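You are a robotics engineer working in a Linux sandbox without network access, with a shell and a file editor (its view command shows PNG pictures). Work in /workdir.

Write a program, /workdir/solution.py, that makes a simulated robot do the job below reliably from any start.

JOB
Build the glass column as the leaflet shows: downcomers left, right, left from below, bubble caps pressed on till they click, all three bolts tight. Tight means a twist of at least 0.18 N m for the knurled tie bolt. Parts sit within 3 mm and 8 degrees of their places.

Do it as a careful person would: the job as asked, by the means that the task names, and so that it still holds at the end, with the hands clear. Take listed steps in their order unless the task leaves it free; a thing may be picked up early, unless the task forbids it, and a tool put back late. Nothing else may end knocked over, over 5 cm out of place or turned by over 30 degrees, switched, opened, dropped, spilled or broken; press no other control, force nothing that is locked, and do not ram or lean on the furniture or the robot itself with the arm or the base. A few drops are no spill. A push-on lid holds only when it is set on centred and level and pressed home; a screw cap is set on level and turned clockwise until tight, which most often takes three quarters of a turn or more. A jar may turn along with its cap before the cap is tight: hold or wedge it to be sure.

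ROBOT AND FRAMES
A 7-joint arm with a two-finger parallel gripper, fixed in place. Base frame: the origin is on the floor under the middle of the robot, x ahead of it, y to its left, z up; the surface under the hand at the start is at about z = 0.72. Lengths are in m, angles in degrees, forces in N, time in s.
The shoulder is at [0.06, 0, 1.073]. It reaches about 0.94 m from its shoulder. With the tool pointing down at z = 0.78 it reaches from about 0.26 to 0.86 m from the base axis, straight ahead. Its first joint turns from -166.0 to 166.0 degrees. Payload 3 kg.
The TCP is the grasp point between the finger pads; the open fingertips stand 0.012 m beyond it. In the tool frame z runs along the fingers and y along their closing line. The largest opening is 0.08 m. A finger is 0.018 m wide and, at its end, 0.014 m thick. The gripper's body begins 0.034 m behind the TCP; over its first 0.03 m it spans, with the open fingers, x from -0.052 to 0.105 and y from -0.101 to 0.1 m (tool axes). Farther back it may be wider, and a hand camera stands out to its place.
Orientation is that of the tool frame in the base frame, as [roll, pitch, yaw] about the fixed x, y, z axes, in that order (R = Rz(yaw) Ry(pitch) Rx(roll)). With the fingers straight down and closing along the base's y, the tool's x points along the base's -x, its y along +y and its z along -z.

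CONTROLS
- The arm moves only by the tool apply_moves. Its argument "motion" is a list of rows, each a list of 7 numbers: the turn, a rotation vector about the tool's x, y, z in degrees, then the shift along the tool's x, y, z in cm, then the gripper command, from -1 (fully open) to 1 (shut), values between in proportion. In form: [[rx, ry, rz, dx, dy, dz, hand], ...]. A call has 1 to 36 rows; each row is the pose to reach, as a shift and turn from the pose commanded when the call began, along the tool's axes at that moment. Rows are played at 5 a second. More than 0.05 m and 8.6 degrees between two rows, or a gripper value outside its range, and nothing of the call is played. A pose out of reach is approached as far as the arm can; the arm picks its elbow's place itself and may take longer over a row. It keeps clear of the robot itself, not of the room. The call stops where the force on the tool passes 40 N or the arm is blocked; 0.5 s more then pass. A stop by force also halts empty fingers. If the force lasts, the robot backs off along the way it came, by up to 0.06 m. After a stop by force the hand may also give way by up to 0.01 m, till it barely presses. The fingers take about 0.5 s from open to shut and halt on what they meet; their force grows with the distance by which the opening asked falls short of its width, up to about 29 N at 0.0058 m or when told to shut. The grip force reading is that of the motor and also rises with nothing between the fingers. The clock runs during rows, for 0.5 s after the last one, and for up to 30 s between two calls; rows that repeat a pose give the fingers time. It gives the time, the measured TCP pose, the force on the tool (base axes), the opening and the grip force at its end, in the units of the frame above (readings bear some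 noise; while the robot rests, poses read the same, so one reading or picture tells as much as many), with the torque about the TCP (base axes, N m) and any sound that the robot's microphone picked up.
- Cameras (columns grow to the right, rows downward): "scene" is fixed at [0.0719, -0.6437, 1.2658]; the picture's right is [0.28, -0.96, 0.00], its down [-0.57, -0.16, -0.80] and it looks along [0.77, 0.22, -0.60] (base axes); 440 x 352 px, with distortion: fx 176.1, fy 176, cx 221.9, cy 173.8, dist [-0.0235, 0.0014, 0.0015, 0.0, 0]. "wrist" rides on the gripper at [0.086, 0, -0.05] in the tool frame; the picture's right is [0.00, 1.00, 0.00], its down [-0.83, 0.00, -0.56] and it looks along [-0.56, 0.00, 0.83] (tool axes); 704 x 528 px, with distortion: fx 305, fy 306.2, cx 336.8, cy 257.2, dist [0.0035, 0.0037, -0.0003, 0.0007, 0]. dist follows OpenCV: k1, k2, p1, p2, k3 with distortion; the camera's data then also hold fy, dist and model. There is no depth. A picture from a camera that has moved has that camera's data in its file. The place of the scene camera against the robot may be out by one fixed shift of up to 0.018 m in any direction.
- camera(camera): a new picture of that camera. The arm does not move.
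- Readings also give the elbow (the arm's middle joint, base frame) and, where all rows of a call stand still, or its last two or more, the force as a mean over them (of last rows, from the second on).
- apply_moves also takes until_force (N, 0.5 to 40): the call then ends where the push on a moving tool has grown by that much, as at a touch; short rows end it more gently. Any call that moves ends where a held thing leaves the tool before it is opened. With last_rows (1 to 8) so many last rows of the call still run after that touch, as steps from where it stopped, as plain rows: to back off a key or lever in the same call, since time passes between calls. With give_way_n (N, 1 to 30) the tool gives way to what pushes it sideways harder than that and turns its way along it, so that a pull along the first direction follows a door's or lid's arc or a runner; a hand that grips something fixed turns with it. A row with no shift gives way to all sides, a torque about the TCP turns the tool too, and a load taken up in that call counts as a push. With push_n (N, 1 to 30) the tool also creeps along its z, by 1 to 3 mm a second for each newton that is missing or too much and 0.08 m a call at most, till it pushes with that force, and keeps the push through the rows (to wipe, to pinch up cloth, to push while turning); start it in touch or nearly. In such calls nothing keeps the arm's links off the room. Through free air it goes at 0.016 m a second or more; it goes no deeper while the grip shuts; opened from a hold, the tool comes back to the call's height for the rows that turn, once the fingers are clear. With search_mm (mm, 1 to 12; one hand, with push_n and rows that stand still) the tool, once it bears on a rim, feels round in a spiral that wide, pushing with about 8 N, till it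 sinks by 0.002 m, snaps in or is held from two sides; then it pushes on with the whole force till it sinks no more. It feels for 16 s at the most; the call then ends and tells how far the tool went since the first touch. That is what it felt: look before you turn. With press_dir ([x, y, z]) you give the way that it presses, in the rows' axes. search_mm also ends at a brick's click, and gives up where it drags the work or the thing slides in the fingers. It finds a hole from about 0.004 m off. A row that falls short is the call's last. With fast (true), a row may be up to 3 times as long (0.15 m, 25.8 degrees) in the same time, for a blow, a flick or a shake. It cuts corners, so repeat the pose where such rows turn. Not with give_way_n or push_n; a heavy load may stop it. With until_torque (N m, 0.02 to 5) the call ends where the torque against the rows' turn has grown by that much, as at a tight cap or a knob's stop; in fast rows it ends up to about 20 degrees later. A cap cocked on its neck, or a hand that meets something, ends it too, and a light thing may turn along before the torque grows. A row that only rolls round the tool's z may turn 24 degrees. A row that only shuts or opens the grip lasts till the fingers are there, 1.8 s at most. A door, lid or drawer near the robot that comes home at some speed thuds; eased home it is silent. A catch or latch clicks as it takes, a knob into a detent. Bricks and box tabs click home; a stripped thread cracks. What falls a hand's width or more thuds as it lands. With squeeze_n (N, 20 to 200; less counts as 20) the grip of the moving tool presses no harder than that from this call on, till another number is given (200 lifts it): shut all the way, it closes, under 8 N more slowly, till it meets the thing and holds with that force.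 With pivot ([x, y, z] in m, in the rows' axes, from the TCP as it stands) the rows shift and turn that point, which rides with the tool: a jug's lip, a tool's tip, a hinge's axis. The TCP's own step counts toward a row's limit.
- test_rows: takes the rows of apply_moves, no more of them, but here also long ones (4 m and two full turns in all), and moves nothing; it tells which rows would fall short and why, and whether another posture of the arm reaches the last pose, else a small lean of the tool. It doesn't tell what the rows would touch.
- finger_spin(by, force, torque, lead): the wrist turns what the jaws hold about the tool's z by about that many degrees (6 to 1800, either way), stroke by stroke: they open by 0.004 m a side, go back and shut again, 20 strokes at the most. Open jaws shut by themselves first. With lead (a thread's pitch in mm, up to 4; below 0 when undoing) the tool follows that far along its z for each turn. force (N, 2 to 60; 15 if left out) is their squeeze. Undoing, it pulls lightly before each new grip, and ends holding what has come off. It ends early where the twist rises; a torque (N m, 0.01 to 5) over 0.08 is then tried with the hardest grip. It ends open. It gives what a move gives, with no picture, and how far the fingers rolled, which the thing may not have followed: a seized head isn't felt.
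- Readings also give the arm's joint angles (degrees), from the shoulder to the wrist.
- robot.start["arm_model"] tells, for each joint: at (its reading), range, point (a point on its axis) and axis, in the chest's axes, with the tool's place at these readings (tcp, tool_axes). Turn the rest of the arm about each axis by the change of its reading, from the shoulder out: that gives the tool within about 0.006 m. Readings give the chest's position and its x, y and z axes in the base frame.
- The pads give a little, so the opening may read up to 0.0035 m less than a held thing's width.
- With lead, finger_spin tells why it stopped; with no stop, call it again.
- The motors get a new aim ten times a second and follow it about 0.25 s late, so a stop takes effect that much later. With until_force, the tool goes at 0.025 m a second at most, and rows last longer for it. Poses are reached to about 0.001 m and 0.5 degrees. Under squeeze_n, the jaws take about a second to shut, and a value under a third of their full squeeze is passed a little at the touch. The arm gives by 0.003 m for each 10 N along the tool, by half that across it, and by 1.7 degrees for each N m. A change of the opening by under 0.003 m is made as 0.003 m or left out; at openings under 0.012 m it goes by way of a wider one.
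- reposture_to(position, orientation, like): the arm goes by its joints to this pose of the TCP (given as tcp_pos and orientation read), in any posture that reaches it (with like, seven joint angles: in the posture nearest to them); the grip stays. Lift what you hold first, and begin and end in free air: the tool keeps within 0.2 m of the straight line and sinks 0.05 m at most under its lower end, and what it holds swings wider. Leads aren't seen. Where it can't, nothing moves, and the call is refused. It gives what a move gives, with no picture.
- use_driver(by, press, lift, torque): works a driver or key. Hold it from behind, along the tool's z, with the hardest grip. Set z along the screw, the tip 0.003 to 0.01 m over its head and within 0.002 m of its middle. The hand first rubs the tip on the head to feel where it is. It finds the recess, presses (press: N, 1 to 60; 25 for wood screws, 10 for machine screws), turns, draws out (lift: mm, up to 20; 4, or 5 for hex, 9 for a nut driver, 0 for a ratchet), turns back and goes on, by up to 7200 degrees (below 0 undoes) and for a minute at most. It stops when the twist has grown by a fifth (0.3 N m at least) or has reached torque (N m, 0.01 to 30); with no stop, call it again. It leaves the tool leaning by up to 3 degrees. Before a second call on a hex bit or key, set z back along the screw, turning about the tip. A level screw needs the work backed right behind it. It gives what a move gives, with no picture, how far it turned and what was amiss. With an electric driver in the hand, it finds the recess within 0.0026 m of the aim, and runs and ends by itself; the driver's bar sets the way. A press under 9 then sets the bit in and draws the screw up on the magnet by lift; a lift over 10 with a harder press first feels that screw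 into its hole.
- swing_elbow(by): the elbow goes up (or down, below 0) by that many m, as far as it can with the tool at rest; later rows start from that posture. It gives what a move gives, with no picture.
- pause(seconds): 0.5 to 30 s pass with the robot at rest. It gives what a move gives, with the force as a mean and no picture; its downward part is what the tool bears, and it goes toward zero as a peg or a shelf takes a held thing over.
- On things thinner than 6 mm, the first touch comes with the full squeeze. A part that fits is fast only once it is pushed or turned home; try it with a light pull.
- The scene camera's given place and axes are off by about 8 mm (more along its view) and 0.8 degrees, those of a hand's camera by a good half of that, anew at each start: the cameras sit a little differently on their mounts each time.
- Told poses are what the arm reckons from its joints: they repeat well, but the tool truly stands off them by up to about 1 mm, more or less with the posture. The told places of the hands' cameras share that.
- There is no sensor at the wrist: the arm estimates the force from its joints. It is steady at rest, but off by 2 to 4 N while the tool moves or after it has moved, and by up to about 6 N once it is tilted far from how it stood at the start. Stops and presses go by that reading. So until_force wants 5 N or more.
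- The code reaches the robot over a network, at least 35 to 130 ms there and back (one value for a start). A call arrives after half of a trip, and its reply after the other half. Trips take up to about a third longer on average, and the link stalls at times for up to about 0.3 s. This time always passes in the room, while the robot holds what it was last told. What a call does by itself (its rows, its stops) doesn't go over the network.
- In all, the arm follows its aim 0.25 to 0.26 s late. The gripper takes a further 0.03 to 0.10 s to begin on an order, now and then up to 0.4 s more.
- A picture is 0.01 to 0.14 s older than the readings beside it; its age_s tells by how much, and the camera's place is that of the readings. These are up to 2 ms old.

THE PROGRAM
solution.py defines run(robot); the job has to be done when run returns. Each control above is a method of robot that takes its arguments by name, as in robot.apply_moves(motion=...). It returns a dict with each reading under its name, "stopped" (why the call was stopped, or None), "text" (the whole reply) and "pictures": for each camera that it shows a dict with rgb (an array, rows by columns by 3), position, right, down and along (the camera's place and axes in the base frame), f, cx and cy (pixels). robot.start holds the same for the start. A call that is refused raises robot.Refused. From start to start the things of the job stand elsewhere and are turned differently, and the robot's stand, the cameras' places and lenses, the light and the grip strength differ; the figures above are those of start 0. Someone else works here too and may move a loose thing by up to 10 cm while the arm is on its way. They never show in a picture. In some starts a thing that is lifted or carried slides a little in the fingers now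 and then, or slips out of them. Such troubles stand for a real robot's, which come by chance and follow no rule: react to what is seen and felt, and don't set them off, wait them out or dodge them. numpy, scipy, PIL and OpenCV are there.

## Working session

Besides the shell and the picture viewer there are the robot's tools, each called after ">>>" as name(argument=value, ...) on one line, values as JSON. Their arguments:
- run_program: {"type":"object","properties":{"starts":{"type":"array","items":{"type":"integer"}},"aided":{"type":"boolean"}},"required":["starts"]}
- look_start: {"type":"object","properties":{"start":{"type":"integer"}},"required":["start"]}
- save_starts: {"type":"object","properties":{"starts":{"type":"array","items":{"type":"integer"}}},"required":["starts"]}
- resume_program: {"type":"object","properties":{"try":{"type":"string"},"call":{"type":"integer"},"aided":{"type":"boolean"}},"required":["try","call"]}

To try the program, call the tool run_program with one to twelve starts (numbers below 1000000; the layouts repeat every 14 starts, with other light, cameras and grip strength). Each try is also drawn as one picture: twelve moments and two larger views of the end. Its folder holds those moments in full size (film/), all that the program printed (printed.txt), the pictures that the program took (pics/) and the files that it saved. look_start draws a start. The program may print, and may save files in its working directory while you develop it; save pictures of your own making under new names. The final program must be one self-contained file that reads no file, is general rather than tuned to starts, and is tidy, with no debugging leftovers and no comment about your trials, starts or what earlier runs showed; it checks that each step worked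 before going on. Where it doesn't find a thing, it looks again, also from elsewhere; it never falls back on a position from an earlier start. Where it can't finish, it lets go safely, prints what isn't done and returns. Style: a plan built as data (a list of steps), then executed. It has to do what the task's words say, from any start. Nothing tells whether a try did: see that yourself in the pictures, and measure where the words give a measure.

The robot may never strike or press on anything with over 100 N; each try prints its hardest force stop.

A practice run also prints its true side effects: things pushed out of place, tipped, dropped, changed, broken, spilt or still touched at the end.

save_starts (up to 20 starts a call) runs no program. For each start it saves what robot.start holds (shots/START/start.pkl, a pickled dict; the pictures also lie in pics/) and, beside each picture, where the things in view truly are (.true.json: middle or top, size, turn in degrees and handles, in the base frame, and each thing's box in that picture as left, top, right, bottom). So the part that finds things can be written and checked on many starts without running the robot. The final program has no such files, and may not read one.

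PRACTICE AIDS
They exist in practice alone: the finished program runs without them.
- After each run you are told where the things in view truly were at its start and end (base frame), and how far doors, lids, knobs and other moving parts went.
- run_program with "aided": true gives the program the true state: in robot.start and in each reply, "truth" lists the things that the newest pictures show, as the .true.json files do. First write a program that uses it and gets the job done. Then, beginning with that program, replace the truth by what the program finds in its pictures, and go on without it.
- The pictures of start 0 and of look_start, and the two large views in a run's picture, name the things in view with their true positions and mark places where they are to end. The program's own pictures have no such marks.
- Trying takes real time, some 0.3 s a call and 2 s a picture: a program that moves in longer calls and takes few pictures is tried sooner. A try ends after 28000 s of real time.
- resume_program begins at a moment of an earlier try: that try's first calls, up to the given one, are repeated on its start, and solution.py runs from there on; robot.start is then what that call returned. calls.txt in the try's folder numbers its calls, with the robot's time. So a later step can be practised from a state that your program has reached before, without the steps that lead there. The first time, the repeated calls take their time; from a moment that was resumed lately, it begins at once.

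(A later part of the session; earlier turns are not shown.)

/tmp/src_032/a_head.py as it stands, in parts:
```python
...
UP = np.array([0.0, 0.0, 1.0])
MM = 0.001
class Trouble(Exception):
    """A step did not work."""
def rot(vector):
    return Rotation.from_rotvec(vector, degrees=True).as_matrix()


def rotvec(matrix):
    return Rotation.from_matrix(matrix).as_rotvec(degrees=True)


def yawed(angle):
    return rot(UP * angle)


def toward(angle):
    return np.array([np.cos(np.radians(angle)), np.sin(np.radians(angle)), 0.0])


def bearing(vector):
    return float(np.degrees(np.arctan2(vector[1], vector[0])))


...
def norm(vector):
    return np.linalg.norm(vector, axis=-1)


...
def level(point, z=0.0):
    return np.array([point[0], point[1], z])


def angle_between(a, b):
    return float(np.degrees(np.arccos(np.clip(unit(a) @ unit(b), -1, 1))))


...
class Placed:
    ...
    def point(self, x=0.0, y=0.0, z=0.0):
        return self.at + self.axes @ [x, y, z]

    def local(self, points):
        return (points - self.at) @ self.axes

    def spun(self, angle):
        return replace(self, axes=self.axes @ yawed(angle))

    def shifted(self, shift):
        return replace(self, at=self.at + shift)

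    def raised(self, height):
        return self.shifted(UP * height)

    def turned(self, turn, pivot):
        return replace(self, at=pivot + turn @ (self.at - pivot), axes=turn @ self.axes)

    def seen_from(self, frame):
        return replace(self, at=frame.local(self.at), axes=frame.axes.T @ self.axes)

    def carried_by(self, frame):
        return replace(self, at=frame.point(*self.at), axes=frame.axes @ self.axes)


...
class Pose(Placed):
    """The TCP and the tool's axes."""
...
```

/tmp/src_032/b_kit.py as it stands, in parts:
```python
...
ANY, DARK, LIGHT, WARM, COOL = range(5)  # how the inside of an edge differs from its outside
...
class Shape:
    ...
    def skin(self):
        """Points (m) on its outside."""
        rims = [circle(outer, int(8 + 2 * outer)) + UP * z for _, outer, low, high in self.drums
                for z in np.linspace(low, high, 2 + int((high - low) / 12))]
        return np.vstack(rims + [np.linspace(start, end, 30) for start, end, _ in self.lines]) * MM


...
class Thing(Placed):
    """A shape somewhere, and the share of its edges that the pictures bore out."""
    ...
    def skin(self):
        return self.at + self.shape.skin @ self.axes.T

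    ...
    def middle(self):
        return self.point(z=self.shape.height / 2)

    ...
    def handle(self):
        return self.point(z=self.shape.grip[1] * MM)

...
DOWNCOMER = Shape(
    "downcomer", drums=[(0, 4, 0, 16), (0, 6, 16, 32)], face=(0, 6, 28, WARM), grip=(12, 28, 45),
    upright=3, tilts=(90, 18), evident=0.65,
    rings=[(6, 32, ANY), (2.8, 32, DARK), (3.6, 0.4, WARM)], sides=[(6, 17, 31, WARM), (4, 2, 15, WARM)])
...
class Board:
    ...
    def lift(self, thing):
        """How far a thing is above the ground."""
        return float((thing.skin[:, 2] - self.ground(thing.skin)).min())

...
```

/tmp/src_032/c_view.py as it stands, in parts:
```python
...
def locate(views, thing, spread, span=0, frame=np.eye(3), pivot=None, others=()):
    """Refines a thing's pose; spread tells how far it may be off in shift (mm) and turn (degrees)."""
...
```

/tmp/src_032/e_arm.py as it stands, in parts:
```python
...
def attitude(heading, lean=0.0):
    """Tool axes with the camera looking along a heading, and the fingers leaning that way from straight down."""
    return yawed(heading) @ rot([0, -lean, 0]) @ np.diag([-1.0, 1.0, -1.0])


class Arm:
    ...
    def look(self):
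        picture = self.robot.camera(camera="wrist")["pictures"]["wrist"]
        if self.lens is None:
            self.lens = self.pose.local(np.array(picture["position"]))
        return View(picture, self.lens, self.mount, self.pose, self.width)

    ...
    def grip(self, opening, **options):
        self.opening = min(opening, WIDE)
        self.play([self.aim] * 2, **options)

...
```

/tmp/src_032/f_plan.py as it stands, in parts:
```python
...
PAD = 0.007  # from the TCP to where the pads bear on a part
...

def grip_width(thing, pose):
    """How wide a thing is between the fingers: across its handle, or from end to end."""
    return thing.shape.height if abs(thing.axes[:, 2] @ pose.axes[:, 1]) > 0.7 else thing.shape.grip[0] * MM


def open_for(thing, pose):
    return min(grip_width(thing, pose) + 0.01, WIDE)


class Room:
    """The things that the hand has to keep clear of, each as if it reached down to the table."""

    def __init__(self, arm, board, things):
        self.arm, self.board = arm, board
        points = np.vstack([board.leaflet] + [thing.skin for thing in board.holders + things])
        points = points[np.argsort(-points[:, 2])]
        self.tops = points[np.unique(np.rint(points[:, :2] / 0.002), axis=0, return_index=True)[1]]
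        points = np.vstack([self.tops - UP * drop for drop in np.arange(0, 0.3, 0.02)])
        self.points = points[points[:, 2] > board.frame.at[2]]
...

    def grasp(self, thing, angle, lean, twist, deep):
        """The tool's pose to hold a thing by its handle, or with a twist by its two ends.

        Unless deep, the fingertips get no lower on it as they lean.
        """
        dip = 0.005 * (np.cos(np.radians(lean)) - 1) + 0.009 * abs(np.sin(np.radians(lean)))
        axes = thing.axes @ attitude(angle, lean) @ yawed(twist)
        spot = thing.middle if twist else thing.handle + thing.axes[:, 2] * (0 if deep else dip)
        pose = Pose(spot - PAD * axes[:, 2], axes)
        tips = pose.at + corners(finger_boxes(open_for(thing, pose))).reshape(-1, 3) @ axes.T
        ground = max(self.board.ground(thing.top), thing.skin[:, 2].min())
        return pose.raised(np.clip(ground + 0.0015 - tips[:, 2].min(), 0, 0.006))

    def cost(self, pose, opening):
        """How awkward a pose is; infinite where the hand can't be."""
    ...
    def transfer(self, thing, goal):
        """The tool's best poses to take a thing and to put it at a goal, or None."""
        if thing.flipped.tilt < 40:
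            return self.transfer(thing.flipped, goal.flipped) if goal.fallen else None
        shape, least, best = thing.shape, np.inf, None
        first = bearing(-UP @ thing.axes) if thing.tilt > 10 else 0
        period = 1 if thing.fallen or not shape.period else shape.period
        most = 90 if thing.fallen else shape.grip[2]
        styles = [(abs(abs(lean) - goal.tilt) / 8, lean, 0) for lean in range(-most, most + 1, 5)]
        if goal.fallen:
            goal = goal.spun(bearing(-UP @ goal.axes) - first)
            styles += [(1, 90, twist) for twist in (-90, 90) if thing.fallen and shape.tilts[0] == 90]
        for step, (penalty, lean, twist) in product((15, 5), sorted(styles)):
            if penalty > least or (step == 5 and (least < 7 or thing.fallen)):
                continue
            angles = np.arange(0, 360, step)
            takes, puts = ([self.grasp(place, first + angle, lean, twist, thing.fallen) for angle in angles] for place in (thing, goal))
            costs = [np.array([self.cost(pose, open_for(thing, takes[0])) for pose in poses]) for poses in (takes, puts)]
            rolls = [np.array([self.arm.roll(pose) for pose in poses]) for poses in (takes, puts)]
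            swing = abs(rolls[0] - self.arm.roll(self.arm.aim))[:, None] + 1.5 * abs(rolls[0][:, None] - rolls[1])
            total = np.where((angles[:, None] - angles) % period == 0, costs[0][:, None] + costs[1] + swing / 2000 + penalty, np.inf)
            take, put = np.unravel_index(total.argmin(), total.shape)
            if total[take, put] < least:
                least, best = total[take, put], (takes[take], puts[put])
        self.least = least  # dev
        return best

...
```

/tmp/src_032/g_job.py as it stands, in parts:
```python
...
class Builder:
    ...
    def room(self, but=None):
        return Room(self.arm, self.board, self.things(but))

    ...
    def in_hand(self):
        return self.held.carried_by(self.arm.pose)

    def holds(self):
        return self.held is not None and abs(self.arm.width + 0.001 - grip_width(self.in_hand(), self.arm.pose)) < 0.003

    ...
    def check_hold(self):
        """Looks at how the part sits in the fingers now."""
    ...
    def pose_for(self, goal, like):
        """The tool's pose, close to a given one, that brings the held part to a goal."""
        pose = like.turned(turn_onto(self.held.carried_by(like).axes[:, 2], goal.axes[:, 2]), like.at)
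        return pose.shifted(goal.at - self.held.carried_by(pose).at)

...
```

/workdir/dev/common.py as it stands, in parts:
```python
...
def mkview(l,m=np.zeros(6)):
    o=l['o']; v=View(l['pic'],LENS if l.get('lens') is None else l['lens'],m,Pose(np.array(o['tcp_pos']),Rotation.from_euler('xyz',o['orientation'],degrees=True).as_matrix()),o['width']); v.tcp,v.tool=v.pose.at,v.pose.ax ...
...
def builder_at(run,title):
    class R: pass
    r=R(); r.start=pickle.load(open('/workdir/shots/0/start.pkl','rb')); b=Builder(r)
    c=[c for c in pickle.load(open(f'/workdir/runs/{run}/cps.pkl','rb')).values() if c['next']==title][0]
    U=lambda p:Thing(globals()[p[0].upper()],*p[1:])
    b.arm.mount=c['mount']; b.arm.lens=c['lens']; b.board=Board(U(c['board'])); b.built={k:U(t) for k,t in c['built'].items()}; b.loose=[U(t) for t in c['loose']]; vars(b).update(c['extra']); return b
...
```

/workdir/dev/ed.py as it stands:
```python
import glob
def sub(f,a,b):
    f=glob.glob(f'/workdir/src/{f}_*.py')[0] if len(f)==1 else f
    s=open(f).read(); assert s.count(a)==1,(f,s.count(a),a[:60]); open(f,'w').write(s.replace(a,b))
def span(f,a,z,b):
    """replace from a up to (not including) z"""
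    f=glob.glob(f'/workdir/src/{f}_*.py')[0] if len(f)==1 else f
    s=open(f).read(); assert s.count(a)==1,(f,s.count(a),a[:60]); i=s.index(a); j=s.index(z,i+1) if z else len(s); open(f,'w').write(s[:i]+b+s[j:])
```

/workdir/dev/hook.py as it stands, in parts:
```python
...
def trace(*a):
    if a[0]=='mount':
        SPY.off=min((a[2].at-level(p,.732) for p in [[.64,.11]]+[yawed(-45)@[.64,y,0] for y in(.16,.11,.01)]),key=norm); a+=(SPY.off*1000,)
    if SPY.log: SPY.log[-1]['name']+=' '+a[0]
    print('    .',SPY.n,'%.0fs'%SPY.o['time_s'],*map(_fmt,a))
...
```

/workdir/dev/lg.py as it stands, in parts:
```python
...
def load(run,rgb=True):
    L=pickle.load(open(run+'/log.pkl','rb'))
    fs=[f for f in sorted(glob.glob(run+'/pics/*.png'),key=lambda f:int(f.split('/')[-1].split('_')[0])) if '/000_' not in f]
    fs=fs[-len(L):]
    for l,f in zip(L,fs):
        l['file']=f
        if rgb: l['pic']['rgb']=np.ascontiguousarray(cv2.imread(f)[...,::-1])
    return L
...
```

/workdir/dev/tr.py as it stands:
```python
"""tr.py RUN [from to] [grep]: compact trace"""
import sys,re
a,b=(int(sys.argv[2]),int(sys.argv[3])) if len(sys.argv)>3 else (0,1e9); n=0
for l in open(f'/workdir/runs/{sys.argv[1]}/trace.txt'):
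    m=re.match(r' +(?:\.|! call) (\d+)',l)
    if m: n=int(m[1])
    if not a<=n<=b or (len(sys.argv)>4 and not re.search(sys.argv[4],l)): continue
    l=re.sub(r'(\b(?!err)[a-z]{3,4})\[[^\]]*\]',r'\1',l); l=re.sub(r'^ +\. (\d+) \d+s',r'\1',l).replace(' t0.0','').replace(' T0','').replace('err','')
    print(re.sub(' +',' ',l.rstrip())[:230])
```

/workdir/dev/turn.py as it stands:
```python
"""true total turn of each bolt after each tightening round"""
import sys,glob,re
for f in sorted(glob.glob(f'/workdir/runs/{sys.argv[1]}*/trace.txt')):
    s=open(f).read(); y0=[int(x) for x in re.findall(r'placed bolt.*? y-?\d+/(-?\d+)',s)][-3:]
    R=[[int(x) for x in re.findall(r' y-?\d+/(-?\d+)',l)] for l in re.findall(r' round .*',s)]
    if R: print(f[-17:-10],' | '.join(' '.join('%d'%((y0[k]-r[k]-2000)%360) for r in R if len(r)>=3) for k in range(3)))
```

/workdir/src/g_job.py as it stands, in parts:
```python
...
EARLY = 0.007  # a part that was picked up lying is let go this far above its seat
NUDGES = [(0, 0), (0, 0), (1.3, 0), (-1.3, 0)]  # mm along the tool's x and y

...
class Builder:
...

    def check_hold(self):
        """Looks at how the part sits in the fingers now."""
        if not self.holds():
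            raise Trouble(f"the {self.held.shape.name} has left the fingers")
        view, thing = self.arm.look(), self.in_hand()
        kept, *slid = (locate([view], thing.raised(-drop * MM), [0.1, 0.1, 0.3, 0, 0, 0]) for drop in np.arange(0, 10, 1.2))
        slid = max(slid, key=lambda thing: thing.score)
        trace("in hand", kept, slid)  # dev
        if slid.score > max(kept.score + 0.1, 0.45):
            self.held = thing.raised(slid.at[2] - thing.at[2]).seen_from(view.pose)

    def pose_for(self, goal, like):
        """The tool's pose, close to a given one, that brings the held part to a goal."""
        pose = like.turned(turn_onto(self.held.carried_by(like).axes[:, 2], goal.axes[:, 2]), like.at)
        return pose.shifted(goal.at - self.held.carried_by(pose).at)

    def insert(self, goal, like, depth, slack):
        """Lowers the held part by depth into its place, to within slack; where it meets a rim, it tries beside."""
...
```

View /tmp/o.png

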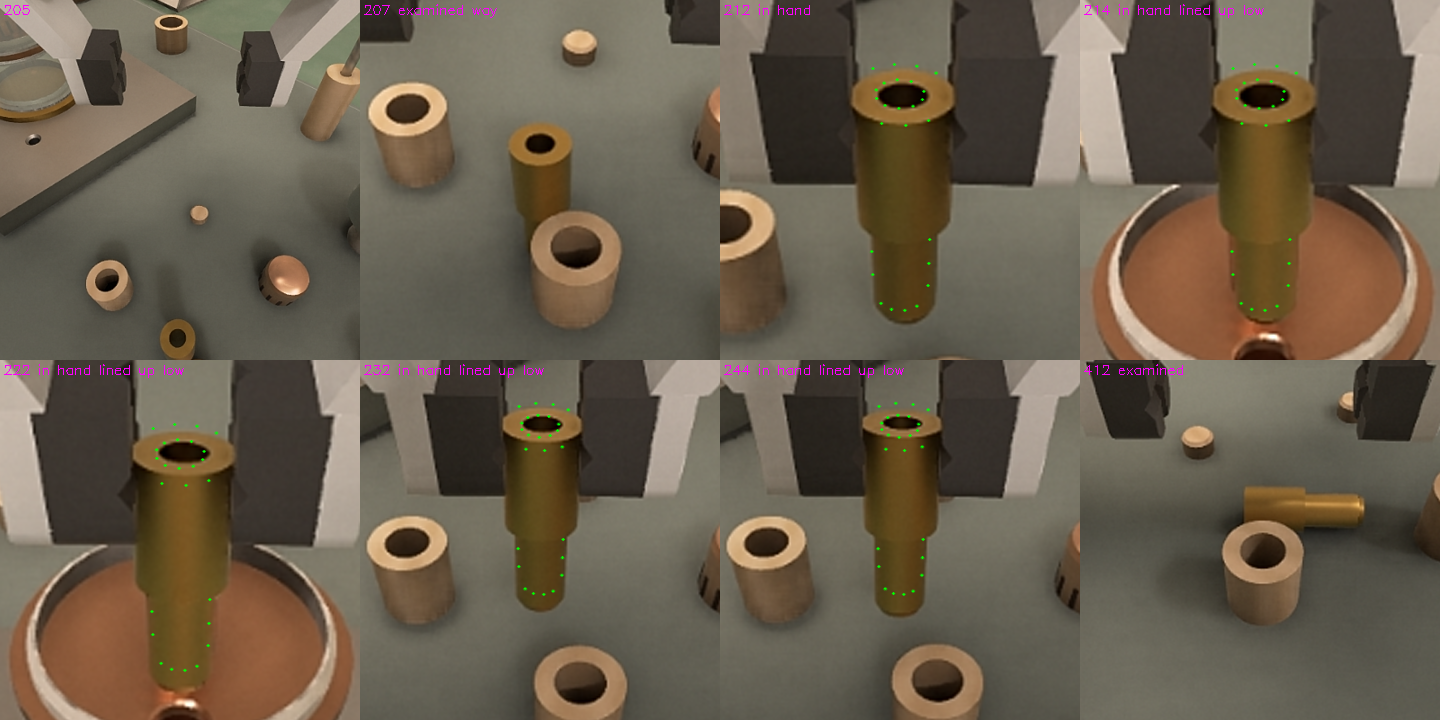

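```bash
cd /workdir/dev; cat lg.py; cat > t_ih.py <<'E'
"""collect in-hand pictures with truth"""
from common import *
def cases(kind,prefixes=('022','028','031','033','023')):
    for p in prefixes:
        for d in sorted(glob.glob(f'/workdir/runs/{p}_*')):
            try: L=load(d,0)
            except Exception as e: continue
            for l in L:
                if 'in hand' in l['name'] and l['held'] and l['held'][0]==kind and l.get('file'):
                    l['pic']['rgb']=np.ascontiguousarray(cv2.imread(l['file'])[...,::-1]); v=mkview(l,l['mount'])
                    t=Thing(globals()[kind.upper()],*l['held'][1:]).carried_by(v.pose)
                    T=[q for q in l['truth'] if kind in q['name']]
                    q=min(T,key=lambda q:norm(t.middle-q['centre']),default=None)
                    if q and norm(t.middle-q['centre'])<.02: yield d.split('/')[-1],l['n'],v,t,q,(np.array(q['centre'])+l['off']-t.middle)@v.pose.axes*1000
E
python - <<'E'
from t_ih import *
R=[]
for r,n,v,t,q,e in cases('downcomer'):
    R.append((r,n,q['tilt'],round(t.tilt),round(angle_between(v.pose.axes[:,2],-UP)),e.round(1)))
print(len(R))
for x in R:
    if abs(x[2]-x[3])>=2 or norm(x[5])>1.6: print(*x)
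E
```

```text
import pickle,glob,sys,cv2,numpy as np
def load(run,rgb=True):
    L=pickle.load(open(run+'/log.pkl','rb'))
    fs=[f for f in sorted(glob.glob(run+'/pics/*.png'),key=lambda f:int(f.split('/')[-1].split('_')[0])) if '/000_' not in f]
    fs=fs[-len(L):]
    for l,f in zip(L,fs):
        l['file']=f
        if rgb: l['pic']['rgb']=np.ascontiguousarray(cv2.imread(f)[...,::-1])
    return L
if __name__=='__main__':
    print(' '.join(l['file'] for l in load(sys.argv[1],0) if any(k in l['name'] for k in sys.argv[2:])))
330
022_start53 173 0 0 0 [-0.   0.3 -1.7]
028_start87 182 2 0 0 [-0.   0.4 -0.3]
028_start87 713 90 90 20 [ 1.7  0.3 -1.7]
028_start96 280 25 20 20 [-1.5 -1.1 -0.2]
028_start96 282 5 0 0 [-1.4  0.2 -0.4]
028_start96 286 5 0 0 [-1.4 -0.9  0.4]
028_start96 290 5 0 0 [-0.9  0.2  0.3]
031_start105 207 2 0 0 [-0.1  0.6  0.7]
031_start105 209 2 0 0 [ 0.5 -0.6  0.8]
031_start110 346 0 0 0 [ 2.1  0.3 -1.9]
033_start112 164 0 0 0 [-0.4  0.4 -1.7]
033_start115 212 5 0 0 [ 0.2 -0.4  0.8]
033_start115 214 5 0 0 [1.  0.1 0.7]
033_start115 218 7 0 0 [1.  0.1 0.7]
033_start115 222 10 0 0 [ 1.7  0.4 -0.3]
033_start115 227 10 0 0 [ 2.3  0.3 -0.5]
033_start115 232 10 0 0 [2.1 0.1 0.1]
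033_start115 236 12 0 0 [ 2.1  0.1 -0.4]
033_start115 240 13 0 0 [ 2.7 -0.4 -0.3]
033_start115 244 14 0 0 [ 3.2 -0.2 -0.1]
033_start116 246 2 0 0 [ 0.7  1.  -0.5]
033_start116 248 1 0 0 [0.6 0.3 1.9]
033_start119 86 0 0 0 [ 0.7  0.3 -1.5]
033_start125 245 0 0 0 [-0.7  1.  -1.1]
023_start71 307 2 0 0 [-0.6 -0.2  0. ]
023_start73 195 5 0 0 [ 1.6 -0.6  0.2]
023_start76 159 23 9 9 [-3.9 -0.6  0.3]
023_start76 161 14 0 0 [-3.6  0.1  0.2]
023_start76 165 15 0 0 [-4.6 -0.4 -0.8]
023_start76 169 15 0 0 [-3.6  0.5  0.2]
023_start76 173 15 0 0 [-4.3 -0.3 -0.9]
023_start76 178 24 9 9 [-4.   0.5  0.1]
023_start77 779 2 0 45 [-1.6 -0.8  0.6]
023_start79 311 0 0 0 [ 0.9 -0.6 -1.2]
```

```bash
cd /workdir/dev; cat > t_ih2.py <<'E'
from t_ih import *
import time
SH=replace(DOWNCOMER,rings=DOWNCOMER.rings+[(6,16,ANY)])
def est(v,t,shape,sx):
    t=replace(t,shape=shape); pad=v.pose.point(z=PAD); out=[]
    for drop in np.arange(0,5,1.2):
        for tip in range(-15,16,3):
            g=t.raised(-drop*MM).turned(rot(v.pose.axes[:,1]*tip),pad)
            f=locate([v],g,[sx,.1,.3,0,1,0],frame=v.pose.axes,pivot=pad)
            out.append((f.score,drop,tip,rotvec(f.axes@t.axes.T)@v.pose.axes[:,1]))
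    return np.array(out)
R=[]
for i,(r,n,v,t,q,e) in enumerate(cases('downcomer')):
    if i%2!=int(sys.argv[1]): continue
    R.append((r,n,q['tilt']-round(t.tilt),e,[est(v,t,s,sx) for s in(DOWNCOMER,SH) for sx in(.1,.4)]))
pickle.dump(R,open(f'/tmp/ih{sys.argv[1]}.pkl','wb'))
E
export OMP_NUM_THREADS=1 OPENBLAS_NUM_THREADS=1; time (python t_ih2.py 0 & python t_ih2.py 1; wait)
python - <<'E'
import pickle,numpy as np
R=sorted(pickle.load(open('/tmp/ih0.pkl','rb'))+pickle.load(open('/tmp/ih1.pkl','rb')),key=lambda x:x[:2])
def b(o): 
    k=o[:,0].argmax(); return o[k,0]-o[o[:,2]==0,0].max(),o[k,0],o[k,1],o[k,3]
for j in range(4):
    A=np.array([b(x[4][j]) for x in R if abs(x[2])<2]); print(j,'gain',np.percentile(A[:,0],[50,90,99,100]).round(2),'tilt',np.percentile(A[:,3],[0,1,10,50,90,99,100]).round(1))
for x in R:
    if abs(x[2])>=2: print(*x[:3],' | '.join('%.2f %.2f d%.1f t%.1f'%b(o) for o in x[4]))
E
```

```text
0 gain [0.   0.02 0.13 0.24] tilt [-15.   -6.   -1.9   0.2   1.9   3.1  15.2]
1 gain [0.   0.02 0.14 0.27] tilt [-15.   -2.7  -1.9   0.1   1.9   3.1  15.2]
2 gain [0.   0.02 0.08 0.15] tilt [-11.8  -2.8  -1.6   0.3   1.9   2.7  15.3]
3 gain [0.   0.02 0.08 0.18] tilt [-6.1 -2.9 -0.1  0.4  2.   2.5  6.7]
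023_start71 307 2 0.00 1.00 d0.0 t0.1 | 0.00 1.00 d0.0 t0.0 | 0.00 0.92 d0.0 t0.1 | 0.00 0.92 d0.0 t0.1
023_start73 195 5 0.12 0.91 d0.0 t5.5 | 0.10 0.91 d1.2 t5.7 | 0.13 0.87 d1.2 t5.7 | 0.12 0.87 d0.0 t5.5
023_start76 159 14 0.48 0.91 d0.0 t-14.4 | 0.50 0.91 d0.0 t-14.4 | 0.50 0.88 d0.0 t-14.5 | 0.51 0.88 d0.0 t-14.4
023_start76 161 14 0.55 0.96 d1.2 t-14.5 | 0.55 0.96 d1.2 t-14.3 | 0.55 0.95 d1.2 t-14.5 | 0.55 0.96 d1.2 t-13.0
023_start76 165 15 0.57 1.00 d0.0 t-15.1 | 0.59 1.00 d0.0 t-15.0 | 0.57 0.98 d0.0 t-15.1 | 0.57 0.98 d0.0 t-15.0
023_start76 169 15 0.57 1.00 d0.0 t-15.2 | 0.57 1.00 d0.0 t-15.1 | 0.57 0.98 d0.0 t-15.2 | 0.57 0.98 d0.0 t-15.2
023_start76 173 15 0.55 1.00 d0.0 t-15.2 | 0.55 1.00 d0.0 t-15.2 | 0.58 1.00 d0.0 t-15.3 | 0.59 1.00 d0.0 t-15.2
023_start76 178 15 0.51 0.96 d0.0 t-15.3 | 0.53 0.96 d1.2 t-15.1 | 0.44 0.85 d0.0 t-15.3 | 0.48 0.89 d1.2 t-15.1
023_start77 779 2 0.00 0.77 d0.0 t-2.7 | 0.00 0.77 d0.0 t-5.6 | 0.04 0.81 d0.0 t-5.4 | 0.06 0.83 d0.0 t-5.5
028_start87 182 2 0.00 0.90 d0.0 t0.2 | 0.00 0.90 d0.0 t0.2 | 0.00 0.84 d0.0 t0.2 | 0.00 0.84 d0.0 t0.3
028_start96 280 5 0.16 0.94 d0.0 t-3.8 | 0.16 0.94 d0.0 t-3.8 | 0.13 0.89 d0.0 t-3.8 | 0.13 0.89 d0.0 t-3.8
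028_start96 282 5 0.10 0.80 d0.0 t-3.4 | 0.08 0.80 d0.0 t-3.4 | 0.06 0.82 d1.2 t-3.1 | 0.03 0.82 d0.0 t-3.3
028_start96 286 5 0.12 0.82 d1.2 t-3.0 | 0.04 0.80 d0.0 t-3.5 | 0.07 0.80 d1.2 t-3.3 | 0.05 0.79 d0.0 t-5.5
028_start96 290 5 0.10 0.84 d0.0 t-5.6 | 0.10 0.84 d0.0 t-5.7 | 0.08 0.80 d0.0 t-5.5 | 0.08 0.80 d0.0 t-3.7
031_start105 207 2 0.04 1.00 d1.2 t2.5 | 0.02 1.00 d0.0 t2.4 | 0.03 0.95 d0.0 t2.5 | 0.03 0.95 d0.0 t2.4
031_start105 209 2 0.00 0.76 d0.0 t0.3 | 0.00 0.76 d0.0 t0.5 | 0.00 0.73 d1.2 t0.6 | 0.00 0.73 d0.0 t2.5
033_start115 212 5 0.12 0.89 d0.0 t5.5 | 0.10 0.89 d0.0 t5.4 | 0.15 0.88 d0.0 t5.5 | 0.09 0.88 d0.0 t5.4
033_start115 214 5 0.10 0.75 d1.2 t3.6 | 0.06 0.73 d0.0 t3.3 | 0.04 0.74 d1.2 t3.5 | 0.02 0.74 d0.0 t3.3
033_start115 218 7 0.20 0.76 d0.0 t3.7 | 0.20 0.76 d0.0 t3.7 | 0.19 0.75 d0.0 t8.5 | 0.16 0.75 d0.0 t3.9
033_start115 222 10 0.39 0.72 d0.0 t6.8 | 0.44 0.78 d0.0 t9.3 | 0.38 0.72 d1.2 t9.4 | 0.39 0.72 d0.0 t9.3
033_start115 227 10 0.50 0.83 d0.0 t11.6 | 0.49 0.83 d0.0 t11.5 | 0.39 0.78 d0.0 t11.6 | 0.43 0.80 d0.0 t11.5
033_start115 232 10 0.51 1.00 d0.0 t9.7 | 0.50 1.00 d0.0 t9.7 | 0.46 0.99 d1.2 t9.8 | 0.43 0.99 d1.2 t9.9
033_start115 236 12 0.65 1.00 d0.0 t12.2 | 0.60 1.00 d0.0 t12.1 | 0.52 1.00 d0.0 t12.2 | 0.48 1.00 d0.0 t12.1
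033_start115 240 13 0.64 1.00 d0.0 t12.8 | 0.65 1.00 d0.0 t12.8 | 0.57 0.99 d0.0 t12.8 | 0.57 0.99 d0.0 t12.8
033_start115 244 14 0.65 0.96 d0.0 t15.1 | 0.69 1.00 d0.0 t13.1 | 0.59 0.94 d0.0 t15.0 | 0.60 0.96 d0.0 t13.1
033_start116 246 2 0.00 0.88 d0.0 t2.2 | 0.02 0.88 d0.0 t2.3 | 0.00 0.87 d0.0 t2.3 | 0.00 0.87 d0.0 t0.4
real	4m0.392s
user	7m38.512s
sys	0m1.216s
```

```bash
cd /workdir/dev; python - <<'E'
import pickle,numpy as np
R=sorted(pickle.load(open('/tmp/ih0.pkl','rb'))+pickle.load(open('/tmp/ih1.pkl','rb')),key=lambda x:x[:2])
def b(o): 
    k=o[:,0].argmax(); return o[k,0]-o[o[:,2]==0,0].max(),o[k,0],o[k,1],o[k,3]
for x in R:
    if abs(x[2])<2 and max(b(x[4][0])[0],b(x[4][2])[0])>.05: print(*x[:3],x[3].round(1),' | '.join('%.2f %.2f d%.1f t%.1f'%b(o) for o in x[4][::2]))
E
```

```text
022_start67 186 0 [-0.5 -0.1 -0.7] 0.01 0.83 d0.0 t2.2 | 0.05 0.86 d0.0 t2.3
023_start73 257 0 [-0.6  0.1 -0.1] 0.06 0.88 d0.0 t2.1 | 0.06 0.83 d0.0 t2.0
023_start74 403 0 [-0.2 -0.5 -0.7] 0.06 0.81 d0.0 t2.2 | 0.02 0.78 d0.0 t2.2
023_start74 518 0 [-0.1 -0.3  0.6] 0.24 0.90 d2.4 t14.9 | 0.15 0.87 d0.0 t6.3
023_start74 556 0 [ 0.2 -0.1  0.2] 0.10 0.68 d0.0 t-6.0 | 0.08 0.79 d0.0 t-2.7
023_start74 559 1 [-0.1  0.6  0.1] 0.13 0.74 d0.0 t-11.9 | 0.02 0.77 d0.0 t-5.9
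023_start77 777 -1 [-0.4 -1.1  0.4] 0.03 0.94 d0.0 t-2.7 | 0.06 0.88 d0.0 t-2.8
023_start79 313 0 [ 1.3 -0.3 -0. ] 0.05 0.72 d0.0 t-2.4 | 0.00 0.68 d0.0 t0.0
028_start87 713 0 [ 1.7  0.3 -1.7] 0.21 0.79 d3.6 t15.2 | 0.14 0.79 d1.2 t15.3
028_start89 123 1 [ 0.3 -0.4 -0.6] 0.06 0.98 d1.2 t2.3 | 0.03 0.92 d1.2 t1.9
028_start89 358 0 [-0.3 -0.3 -0.7] 0.08 0.96 d1.2 t-15.0 | 0.09 0.98 d0.0 t-11.8
028_start89 399 1 [-0.7  0.3 -0.2] 0.12 0.62 d1.2 t-3.2 | 0.12 0.75 d0.0 t-2.7
031_start105 324 0 [ 0.7  0.6 -0.5] 0.15 0.71 d0.0 t-2.4 | 0.00 0.71 d1.2 t0.5
033_start113 90 0 [-0.1  0.3 -0.2] 0.04 0.98 d0.0 t1.7 | 0.06 1.00 d0.0 t1.7
033_start113 290 0 [ 0.  -0.3  0.1] 0.06 1.00 d0.0 t1.5 | 0.03 0.95 d0.0 t1.6
033_start113 292 0 [-0.   0.2  0.1] 0.06 0.98 d0.0 t1.7 | 0.03 0.94 d0.0 t1.7
```

```bash
cd /workdir/dev; python - <<'E'
from ed import *
span('g','    def check_hold(self):','    def pose_for(','''    def check_hold(self):
        """Looks at how the part sits in the fingers now: it may have slid down, and a downcomer may have swung round."""
        if not self.holds():
            raise Trouble(f"the {self.held.shape.name} has left the fingers")
        view, thing = self.arm.look(), self.in_hand()
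        changes = [(thing.raised(-drop * MM), 0.1) for drop in np.arange(1.2, 10, 1.2)]
        if thing.shape is DOWNCOMER:
            changes += [(thing.turned(rot(sign * angle * view.pose.axes[:, 1]), view.pose.point(z=PAD)), 0.02 * angle)
                        for sign, angle in product((-1, 1), range(4, 21))]
        most = locate([view], thing, IN_GRIP).score
        for guess, doubt in changes:
            seen = locate([view], guess, IN_GRIP)
            if seen.score > max(most + doubt, 0.45):
                most, self.held = seen.score - doubt, guess.raised(seen.at[2] - guess.at[2]).seen_from(view.pose)
        trace("in hand", locate([view], thing, IN_GRIP), replace(self.in_hand(), score=most))  # dev

''')
sub('g','''NUDGES = [''','''IN_GRIP = [0.1, 0.1, 0.3, 0, 0, 0]  # how far a held part may be off a guess (mm, degrees)
NUDGES = [''')
E
cat > t_ih3.py <<'E'
from t_ih import *
class A: pass
for i,(r,n,v,t,q,e) in enumerate(cases('downcomer')):
    if i%2!=int(sys.argv[1]): continue
    b=Builder.__new__(Builder); b.arm=A(); b.arm.look=lambda:v; b.arm.pose=v.pose; b.holds=lambda:True; b.held=t.seen_from(v.pose); b.check_hold(); f=b.in_hand()
    a=rotvec(f.axes@t.axes.T)@v.pose.axes[:,1]
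    if abs(q['tilt']-t.tilt)>2.5 or norm(f.at-t.at)>1e-5: print(r,n,'T',q['tilt']-round(t.tilt),'lean %.0f'%angle_between(-v.pose.axes[:,2],t.axes[:,2]),'est %.0f dz %.1f'%(a,(f.at-t.at)[2]*1000))
E
export OMP_NUM_THREADS=1 OPENBLAS_NUM_THREADS=1; (python t_ih3.py 0 & python t_ih3.py 1; wait) | sort; cat t_mc.py
```

```text
023_start73 195 T 5 lean 0 est 5 dz -0.1
023_start74 518 T 0 lean 60 est 6 dz 2.9
023_start74 556 T 0 lean 60 est -5 dz -2.6
023_start76 159 T 14 lean 0 est -13 dz 1.9
023_start76 161 T 14 lean 0 est -14 dz 1.1
023_start76 165 T 15 lean 0 est -14 dz 1.2
023_start76 169 T 15 lean 0 est -14 dz 1.2
023_start76 173 T 15 lean 0 est -14 dz 1.2
023_start76 178 T 15 lean 0 est -15 dz 2.5
023_start77 630 T -1 lean 90 est -4 dz -1.7
023_start77 762 T -1 lean 90 est -4 dz -1.9
028_start87 713 T 0 lean 70 est 8 dz 3.9
028_start89 358 T 0 lean 90 est -5 dz 0.1
028_start96 280 T 5 lean 0 est -4 dz 0.7
028_start96 282 T 5 lean 0 est -4 dz -0.2
028_start96 286 T 5 lean 0 est -4 dz 0.0
028_start96 290 T 5 lean 0 est -4 dz 0.1
031_start105 207 T 2 lean 0 est 4 dz -0.5
031_start105 327 T 0 lean 90 est -4 dz -1.6
031_start105 342 T 0 lean 45 est 4 dz -0.2
033_start115 212 T 5 lean 0 est 5 dz -0.3
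033_start115 214 T 5 lean 0 est 4 dz -0.3
033_start115 218 T 7 lean 0 est 4 dz -0.1
033_start115 222 T 10 lean 0 est 6 dz 0.1
033_start115 227 T 10 lean 0 est 10 dz 0.3
033_start115 232 T 10 lean 0 est 9 dz 0.3
033_start115 236 T 12 lean 0 est 11 dz 0.5
033_start115 240 T 13 lean 0 est 13 dz 0.7
033_start115 244 T 14 lean 0 est 14 dz 0.8
033_start116 248 T 1 lean 0 est 0 dz -2.1
from common import *
import time
run,step,name,lying,R,N=sys.argv[1:7]; sh=globals()[name]; rng=np.random.default_rng(1); out=[]; t0=time.time()
b=builder_at(run,step); seat=[a[0] for t,m,a in make_plan() if t==step][0]; goal=b.goal(seat); L=list(b.loose)
for k in range(int(N)):
    own=[t for t in L if t.shape is sh]; t=own[rng.integers(len(own))]; b.loose=[x for x in L if x is not t]; room=b.room(); tree=cKDTree(room.tops[:,:2])
    while True:
        n=Thing(sh,t.at+toward(rng.uniform(0,360))*rng.uniform(.015,float(R)),yawed(rng.uniform(0,360))@rot([0,[0,sh.tilts[0],180][int(lying)],0])); n=n.raised(-b.board.lift(n))
        u=b.board.frame.local(n.skin)
        if tree.query(n.skin[:,:2])[0].min()>.004 and tree.query(n.middle[:2])[0]>sh.radius and not((u[:,0]>-.07)&(u[:,0]<.08)&(abs(u[:,1])<.085)).any() and norm(level(n.at-b.arm.shoulder))<.885 and all(norm(level(n.middle-x.middle))>x.shape.extent for x in b.loose) and not (u[:,0].max()>.2 and u[:,1].max()>.08): break
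    b.loose.append(n); w=b.way(n,goal); u=b.board.frame.local(n.middle)*1000
    out.append('NONE(%d,%d)'%(u[0],u[1]) if not w else (('END ' if abs(n.axes[:,2]@w[1].axes[:,1])>.7 else 'relay ') if w[0].fallen else '')+hl(w[1]).split()[1]+('>'+hl(w[2],b.board.frame.yaw) if int(lying) else ''))
print(step,' '.join(out),'%.0fs'%(time.time()-t0))
```

```bash
cd /workdir/dev; python - <<'E'
from ed import *
sub('g','''        if thing.shape is DOWNCOMER:
            changes''','''        if thing.shape is DOWNCOMER and self.held.tilt > 150:
            changes''')
sub('g','and a downcomer may have swung round."""','and a hanging downcomer may have swung."""')
sub('t_mc.py','.min()>.004 and','.min()>.0012 and')
E
export OMP_NUM_THREADS=1 OPENBLAS_NUM_THREADS=1; (timeout 550 python t_mc.py 033_start119 'fit downcomer 2' DOWNCOMER 1 .06 24 & timeout 550 python t_mc.py 033_start114 'fit downcomer 2' DOWNCOMER 1 .06 24; wait)
```

```text
fit downcomer 2 NONE(-11,-188) END l-15>h45 l15 END l15>h-135 l-15 relay l-0>h135 l-0 NONE(-63,-174) END l-15>h45 l15 l30>h-75 l-60 l-35>h60 l55 relay l-0>h135 l-0 NONE(-19,-255) END l15>h-135 l-15 END l-15>h45 l15 relay l-0>h-45 l-0 END l-15>h45 l15 relay l-5>h-45 l-5 END l-15>h45 l15 relay l-0>h135 l-0 l30>h-75 l-60 END l-15>h45 l15 END l-15>h45 l15 l-35>h45 l55 l-30>h60 l60 relay l-10>h-45 l-10 END l15>h45 l15 258s
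fit downcomer 2 NONE(-8,-216) END l-15>h-45 l-30 END l30>h135 l15 END l15>h-45 l-30 END l-15>h-45 l-30 NONE(-13,-275) END l-15>h135 l15 END l15>h-45 l-30 l30>h-75 l-60 NONE(-37,-296) NONE(-33,-243) END l-0>h135 l15 NONE(-21,-269) NONE(-3,-274) END l-15>h135 l15 relay l0>h45 l-0 relay l-0>h45 l-0 relay l-0>h45 l-0 l-40>h135 l50 END l15>h-45 l-30 END l15>h135 l15 END l30>h135 l15 END l30>h-45 l-30 NONE(-29,-229) 322s
```

```bash
cd /workdir/dev; cat > t_mc2.py <<'E'
from common import *
import time
run,step,name,R,N=sys.argv[1:6]; sh=globals()[name]; rng=np.random.default_rng(1); t0=time.time()
b=builder_at(run,step); L=list(b.loose); C=Counter()
for k in range(int(N)):
    own=[t for t in L if t.shape is sh]; t=own[rng.integers(len(own))]; b.loose=[x for x in L if x is not t]; room=b.room(); tree=cKDTree(room.tops[:,:2])
    while True:
        n=Thing(sh,t.at+toward(rng.uniform(0,360))*rng.uniform(.015,float(R)),yawed(rng.uniform(0,360))@rot([0,90,0])); n=n.raised(-b.board.lift(n))
        u=b.board.frame.local(n.skin)
        if tree.query(n.skin[:,:2])[0].min()>.0008 and tree.query(n.middle[:2])[0]>sh.radius and not((u[:,0]>-.07)&(u[:,0]<.08)&(abs(u[:,1])<.085)).any() and all(norm((n.skin-x.middle)[:,:2]).min()>x.shape.extent for x in b.loose+b.board.holders): break
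    first=bearing(-UP@n.axes)
    def ok(twists,slips,margin,skews=(0,),rolls=(-30,-15,0,15,30)):
        for tw,s,sk,a in product(twists,slips,skews,rolls):
            p=room.grasp(n,first+a,90,90 if tw%180 else 0,True)
            w=sh.height if tw%180 else sh.grip[0]*MM
            if tw%180: p=p.shifted(level(p.axes[:,0])*s*MM)
            else:
                p=p.shifted(n.axes[:,2]*s*MM)
                if sh is DOWNCOMER and s<-20: w=.008
            p=p.spun(sk+180*(tw>=180))
            if room.cost(p,w+margin)<np.inf: return True
        return False
    X,E=(0,180),(90,270)
    base=ok(X+E,[0],.01); C['n']+=1
    if base: continue
    C['base']+=1
    r=dict(narrow=ok(X+E,[0],.005),slip=ok(X,[6,-6,-12] if sh is DOWNCOMER else [7,-7,-13],.01),stem=sh is DOWNCOMER and ok(X,[-22,-29],.01),side=ok(E,[-7,7],.01),skew=ok(X,[0],.014,(-25,25)))
    r['slip+side']=r['slip'] or r['side']; r['slip+side+stem']=r['slip+side'] or r['stem']
    r['nar+slip+side']=r['narrow'] or ok(X+E,[7,-7],.005)
    r['nar+slip2+side']=r['nar+slip+side'] or ok(X,[-13],.005)
    r['all']=r['nar+slip2+side'] or (sh is DOWNCOMER and ok(X,[-22,-29],.005))
    C.update(k for k in r if not r[k])
print(run,name,dict(C),'%.0fs'%(time.time()-t0))
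E
export OMP_NUM_THREADS=1 OPENBLAS_NUM_THREADS=1; (timeout 550 python t_mc2.py 033_start114 'fit cap 2' CAP .06 300 & timeout 550 python t_mc2.py 033_start114 'fit downcomer 2' DOWNCOMER .06 300; wait)
```

```text
033_start114 DOWNCOMER {'n': 300, 'base': 70, 'narrow': 55, 'slip': 45, 'side': 38, 'skew': 39, 'slip+side': 25, 'nar+slip+side': 21, 'nar+slip2+side': 18, 'stem': 28, 'slip+side+stem': 4, 'all': 3} 14s
033_start114 CAP {'n': 300, 'base': 72, 'narrow': 64, 'stem': 72, 'slip': 38, 'side': 44, 'slip+side': 18, 'slip+side+stem': 18, 'skew': 44, 'nar+slip+side': 17, 'nar+slip2+side': 14, 'all': 14} 18s
```

```bash
cd /workdir/dev; python - <<'E'
from ed import *
span('f','def grip_width(','def open_for(','''def grip_width(thing, pose):
    """How wide a thing is between the fingers: from end to end, across a downcomer's stem, or across its handle."""
    if abs(thing.axes[:, 2] @ pose.axes[:, 1]) > 0.7:
        return thing.shape.height
    if thing.shape is DOWNCOMER and thing.local(pose.point(z=PAD))[2] < 0.01:
        return 2 * DOWNCOMER.drums[0][1] * MM
    return thing.shape.grip[0] * MM


''')
span('f','    def grasp(self','        tips = pose.at','''    def grasp(self, thing, angle, style):
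        """The tool's pose to hold a thing in some style, from an angle about the thing's axis."""
        axes = thing.axes @ attitude(angle, style.lean) @ yawed(style.twist)
        pose = Pose(thing.point(z=style.height) + axes @ [style.aside, 0, -PAD], axes)
''')
sub('f','''class Room:
''','''@dataclass(frozen=True, order=True)
class Style:
    """A way to hold a part: how far up its axis and beside it, the hand leaning from the axis and twisted about its own."""
    penalty: float
    lean: float
    height: float
    twist: float = 0.0
    aside: float = 0.0


def styles_for(thing, goal):
    """The ways to hold a thing for a goal, the best first. If it is only to be laid elsewhere, any hold will do."""
    shape, styles = thing.shape, []
    most = 90 if thing.fallen else shape.grip[2]
    for lean in range(-most, most + 1, 5):
        dip = 0.005 * (np.cos(np.radians(lean)) - 1) + 0.009 * abs(np.sin(np.radians(lean)))  # of leaning fingertips
        styles.append(Style(abs(abs(lean) - goal.tilt) / 8, lean, shape.grip[1] * MM + (0 if thing.fallen else dip)))
    if thing.fallen and goal.fallen and shape.tilts[0] == 90:
        for side in (-90, 90):
            styles += [Style(1 + 4 * bool(aside), 90, shape.height / 2, side, aside) for aside in (0, -0.007, 0.007)]
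            styles += [Style(4, side, share * shape.height) for share in (0, 0.15, 0.5, 1)]
    return sorted(styles)


class Room:
''')
span('f','        most = 90 if thing.fallen else shape.grip[2]\n        styles = [(abs','            costs = [np.array','''        if goal.fallen:
            goal = goal.spun(bearing(-UP @ goal.axes) - first)
        for step, style in product((15, 5), styles_for(thing, goal)):
            if style.penalty > least or (step == 5 and (least < 7 or thing.fallen)):
                continue
            angles = np.arange(0, 360, step)
            takes, puts = ([self.grasp(place, first + angle, style) for angle in angles] for place in (thing, goal))
''')
sub('f','''            total = np.where((angles[:, None] - angles) % period == 0, costs[0][:, None] + costs[1] + swing / 2000 + penalty, np.inf)
''','''            total = costs[0][:, None] + costs[1] + swing / 2000 + style.penalty
            total[(angles[:, None] - angles) % period != 0] = np.inf
''')
E
sed -n '/def grasp/,/def second_view/p' ../src/f_plan.py
export OMP_NUM_THREADS=1 OPENBLAS_NUM_THREADS=1; (timeout 550 python t_mc.py 033_start119 'fit cap 2' CAP 1 .06 24 & timeout 550 python t_mc.py 033_start114 'fit downcomer 2' DOWNCOMER 1 .06 24; wait)
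```

```text
    def grasp(self, thing, angle, style):
        """The tool's pose to hold a thing in some style, from an angle about the thing's axis."""
        axes = thing.axes @ attitude(angle, style.lean) @ yawed(style.twist)
        pose = Pose(thing.point(z=style.height) + axes @ [style.aside, 0, -PAD], axes)
        tips = pose.at + corners(finger_boxes(open_for(thing, pose))).reshape(-1, 3) @ axes.T
        ground = max(self.board.ground(thing.top), thing.skin[:, 2].min())
        return pose.raised(np.clip(ground + 0.0015 - tips[:, 2].min(), 0, 0.006))

    def cost(self, pose, opening):
        """How awkward a pose is; infinite where the hand can't be."""
        if not self.arm.reaches(pose) or pose.axes[2, 2] > -0.45:
            return np.inf
        gaps = self.gaps(pose, opening, below=0.001)
        if gaps.min() < 0.001:
            return np.inf
        strain = (60 * max(self.arm.stretch(pose) - 0.97, 0) + 20 * max(pose.axes[2, 2] + 0.7, 0)
                  + 10 * abs(pose.axes[2, 1]) + abs(self.arm.roll(pose)) / 2000)
        return np.log1p(np.exp(2 - gaps / 0.003).sum()) + (0.002 / gaps.min()) ** 2 + strain

    def transfer(self, thing, goal):
        """The tool's best poses to take a thing and to put it at a goal, or None."""
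        if thing.flipped.tilt < 40:
            return self.transfer(thing.flipped, goal.flipped) if goal.fallen else None
        shape, least, best = thing.shape, np.inf, None
        first = bearing(-UP @ thing.axes) if thing.tilt > 10 else 0
        period = 1 if thing.fallen or not shape.period else shape.period
        if goal.fallen:
            goal = goal.spun(bearing(-UP @ goal.axes) - first)
        for step, style in product((15, 5), styles_for(thing, goal)):
            if style.penalty > least or (step == 5 and (least < 7 or thing.fallen)):
                continue
            angles = np.arange(0, 360, step)
            takes, puts = ([self.grasp(place, first + angle, style) for angle in angles] for place in (thing, goal))
            costs = [np.array([self.cost(pose, open_for(thing, takes[0])) for pose in poses]) for poses in (takes, puts)]
            rolls = [np.array([self.arm.roll(pose) for pose in poses]) for poses in (takes, puts)]
            swing = abs(rolls[0] - self.arm.roll(self.arm.aim))[:, None] + 1.5 * abs(rolls[0][:, None] - rolls[1])
            total = costs[0][:, None] + costs[1] + swing / 2000 + style.penalty
            total[(angles[:, None] - angles) % period != 0] = np.inf
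            take, put = np.unravel_index(total.argmin(), total.shape)
            if total[take, put] < least:
                least, best = total[take, put], (takes[take], puts[put])
        self.least = least  # dev
        return best

    def second_view(self, first, opening):
fit cap 2 relay l-0>h45 l-0 relay l-0>h45 l-0 relay l-0>h-135 l-0 END l-0>h135 l-0 relay l-0>h45 l-0 relay l-0>h-135 l-0 l-40>h90 l50 l-30>h90 l60 relay l-0>h-135 l-0 END l-15>h135 l-0 END l-0>h135 l15 relay l-0>h45 l-0 END l-0>h135 l-0 END l-0>h-45 l-0 NONE(55,-253) relay l-0>h45 l-0 relay l-0>h45 l-0 END l-30>h-45 l-0 END l-0>h-45 l-0 relay l-0>h45 l-0 l-35>h90 l55 relay l-0>h-135 l-0 END l-0>h135 l-0 l-35>h90 l55 105s
fit downcomer 2 relay l-0>h-45 l-0 END l-15>h45 l15 relay l-0>h-45 l-0 relay l-0>h135 l-0 relay l-0>h-45 l-0 END l-15>h45 l15 l30>h-75 l-60 l-35>h60 l55 relay l-0>h135 l-0 END l-0>h45 l15 END l15>h-135 l-15 END l-15>h45 l15 relay l-0>h-45 l-0 END l-15>h45 l15 relay l-5>h-45 l-5 END l-15>h45 l15 relay l-0>h135 l-0 l30>h-75 l-60 END l-15>h45 l15 END l-15>h45 l15 l-35>h45 l55 l-30>h60 l60 relay l-10>h-45 l-10 END l15>h45 l15 151s
```

```bash
cd /workdir/dev; python - <<'E'
import glob,re,numpy as np
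w=lambda a,p:(a+p/2)%p-p/2
E={'plat':[],'flan':[],'ther':[]}
for f in sorted(sum([glob.glob(f'/workdir/runs/{p}*/trace.txt') for p in('022','023','028','031','033')],[])):
    for l in open(f):
        m=re.search(r'placed (plat|flan|ther)\S* s(\d+).* y(-?\d+)/(-?\d+);.*\] (\S+)$',l)
        if m and int(m[2])>40:
            e=int(m[3])-int(m[4]); e={'plat':w(e,360),'flan':w(e-90,120),'ther':w(e-210,360)}[m[1]]; E[m[1]].append((e,float(m[5])))
            if m[1]!='ther' and (abs(e)>2 or 2.5<abs(w(float(m[5]),120))): print(f[14:27],m[1],m[2],e,m[5])
for k in E: a=np.array(E[k]); print(k,len(a),np.percentile(a[:,0],[0,2,50,98,100]),np.percentile(a[:,1],[0,5,50,95,100]))
E
python tr.py 033_start116 0 9999 'plat.* y-?(8|9)[0-9]/-' | grep -v survey | cut -c1-140;  python tr.py 033_start125 0 9999 'plat.* y-?1[23][0-9]/-' | grep -v survey| cut -c1-140; grep -h 'run down' ../runs/033*/trace.txt | awk '{printf "%d ",$6}'; echo; python turn.py 033
```

```text
022_start49/t plat 79 -1.0 -8.14
022_start53/t plat 76 0.0 3.64
023_start76/t plat 80 0.0 2.84
028_start87/t plat 76 1.0 -3.89
033_start115/ plat 78 0.0 -6.68
033_start116/ plat 76 0.0 4.68
033_start125/ plat 78 -1.0 4.37
plat 145 [-2. -1.  0.  1.  2.] [-8.14  -1.044 -0.11   1.026  4.68 ]
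flan 42 [-1.   -0.18  0.    1.    1.  ] [-0.71   -0.429  -0.05    0.2895  0.5   ]
ther 48 [-2.   -1.06  0.    1.    1.  ] [-1.658400e+02 -1.177705e+02 -9.000000e-02  8.100000e-01  1.750000e+00]
58 examined plat s78 [0.2,0.1,-0.4] y-90/-90;
63 in hand plat s83 t0.1 [0.5,-0.1,-0.8] y-90/-90; plat s81 t0.1 [0.5,-0.0,-1.1] y-90/-90;
147 in hand plat s71 t0.1 [0.6,-0.4,-0.3] y-89/-84; plat s73 t0.1 [0.6,-0.5,-0.6] y-89/-84;
156 placed plat s76 [0.3,-0.6,-0.6] y-85/-85; [ 0.1 -0.47 -0.56] 4.68
60 examined plat s77 [0.2,-0.1,0.2] y-135/-135;
65 in hand plat s85 t0.1 [-0.5,0.5,0.5] y-135/-135; plat s84 t0.1 [-0.4,0.5,0.3] y-135/-135;
151 in hand plat s18 t0.3 [0.0,-0.5,2.0] T1 y-135/-131; plat s69 t0.3 [0.1,-0.3,-1.1] T1 y-135/-131;
158 placed plat s78 [0.0,0.2,-0.4] y-131/-130; [ 0.34 0.59 -0.38] 4.37
2052 2016 2016 2016 2088 2088 2160 1980 1980 2124 2124 2088 1908 2016 2088 2196 2124 2052 2016 2052 2124 2088 2124 2124 2124 2124 2088 2232 2124 2088 2052 2052 2124 
tart112 123 164 172 181 181 182 182 | 126 176 189 189 189 189 189 | 124 155 174 178 178 178 178
tart113 126 171 204 242 264 275 280 283 284 | 125 158 194 241 259 271 276 279 281 | 122 168 198 240 258 268 274 274 275
tart114 128 161 168 169 169 169 180 | 123 155 160 160 160 160 173 | 123 163 181 182 183 184 184
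tart116 125 162 165 164 165 165 180 181 | 127 178 186 186 186 186 186 186 | 124 163 181 184 184 184 185 185
tart118 124 168 180 180 181 181 182 182 182 | 126 162 172 175 175 175 176 176 176 | 124 176 176 177 177 178 178 178 179
tart119 125 177 183 181 181 181 181 | 113 155 171 173 173 173 173 | 124 174 178 178 179 179 179
tart120 123 166 179 179 179 179 180 180 | 125 169 176 177 177 178 178 178 | 168 211 175 177 224 178 225 178
tart121 124 164 181 186 186 184 185 | 127 151 185 186 186 186 186 | 152 192 172 182 184 184 184
tart122 126 164 168 169 169 169 177 180 180 | 127 167 181 181 181 182 182 182 182 | 124 160 177 180 180 180 180 180 181
tart124 123 174 178 178 179 179 181 | 130 168 176 176 176 179 180 | 124 167 179 180 180 181 181
tart125 124 188 192 192 192 192 192 193 | 106 147 174 178 179 179 180 180 | 123 167 178 178 180 181 181 181
```

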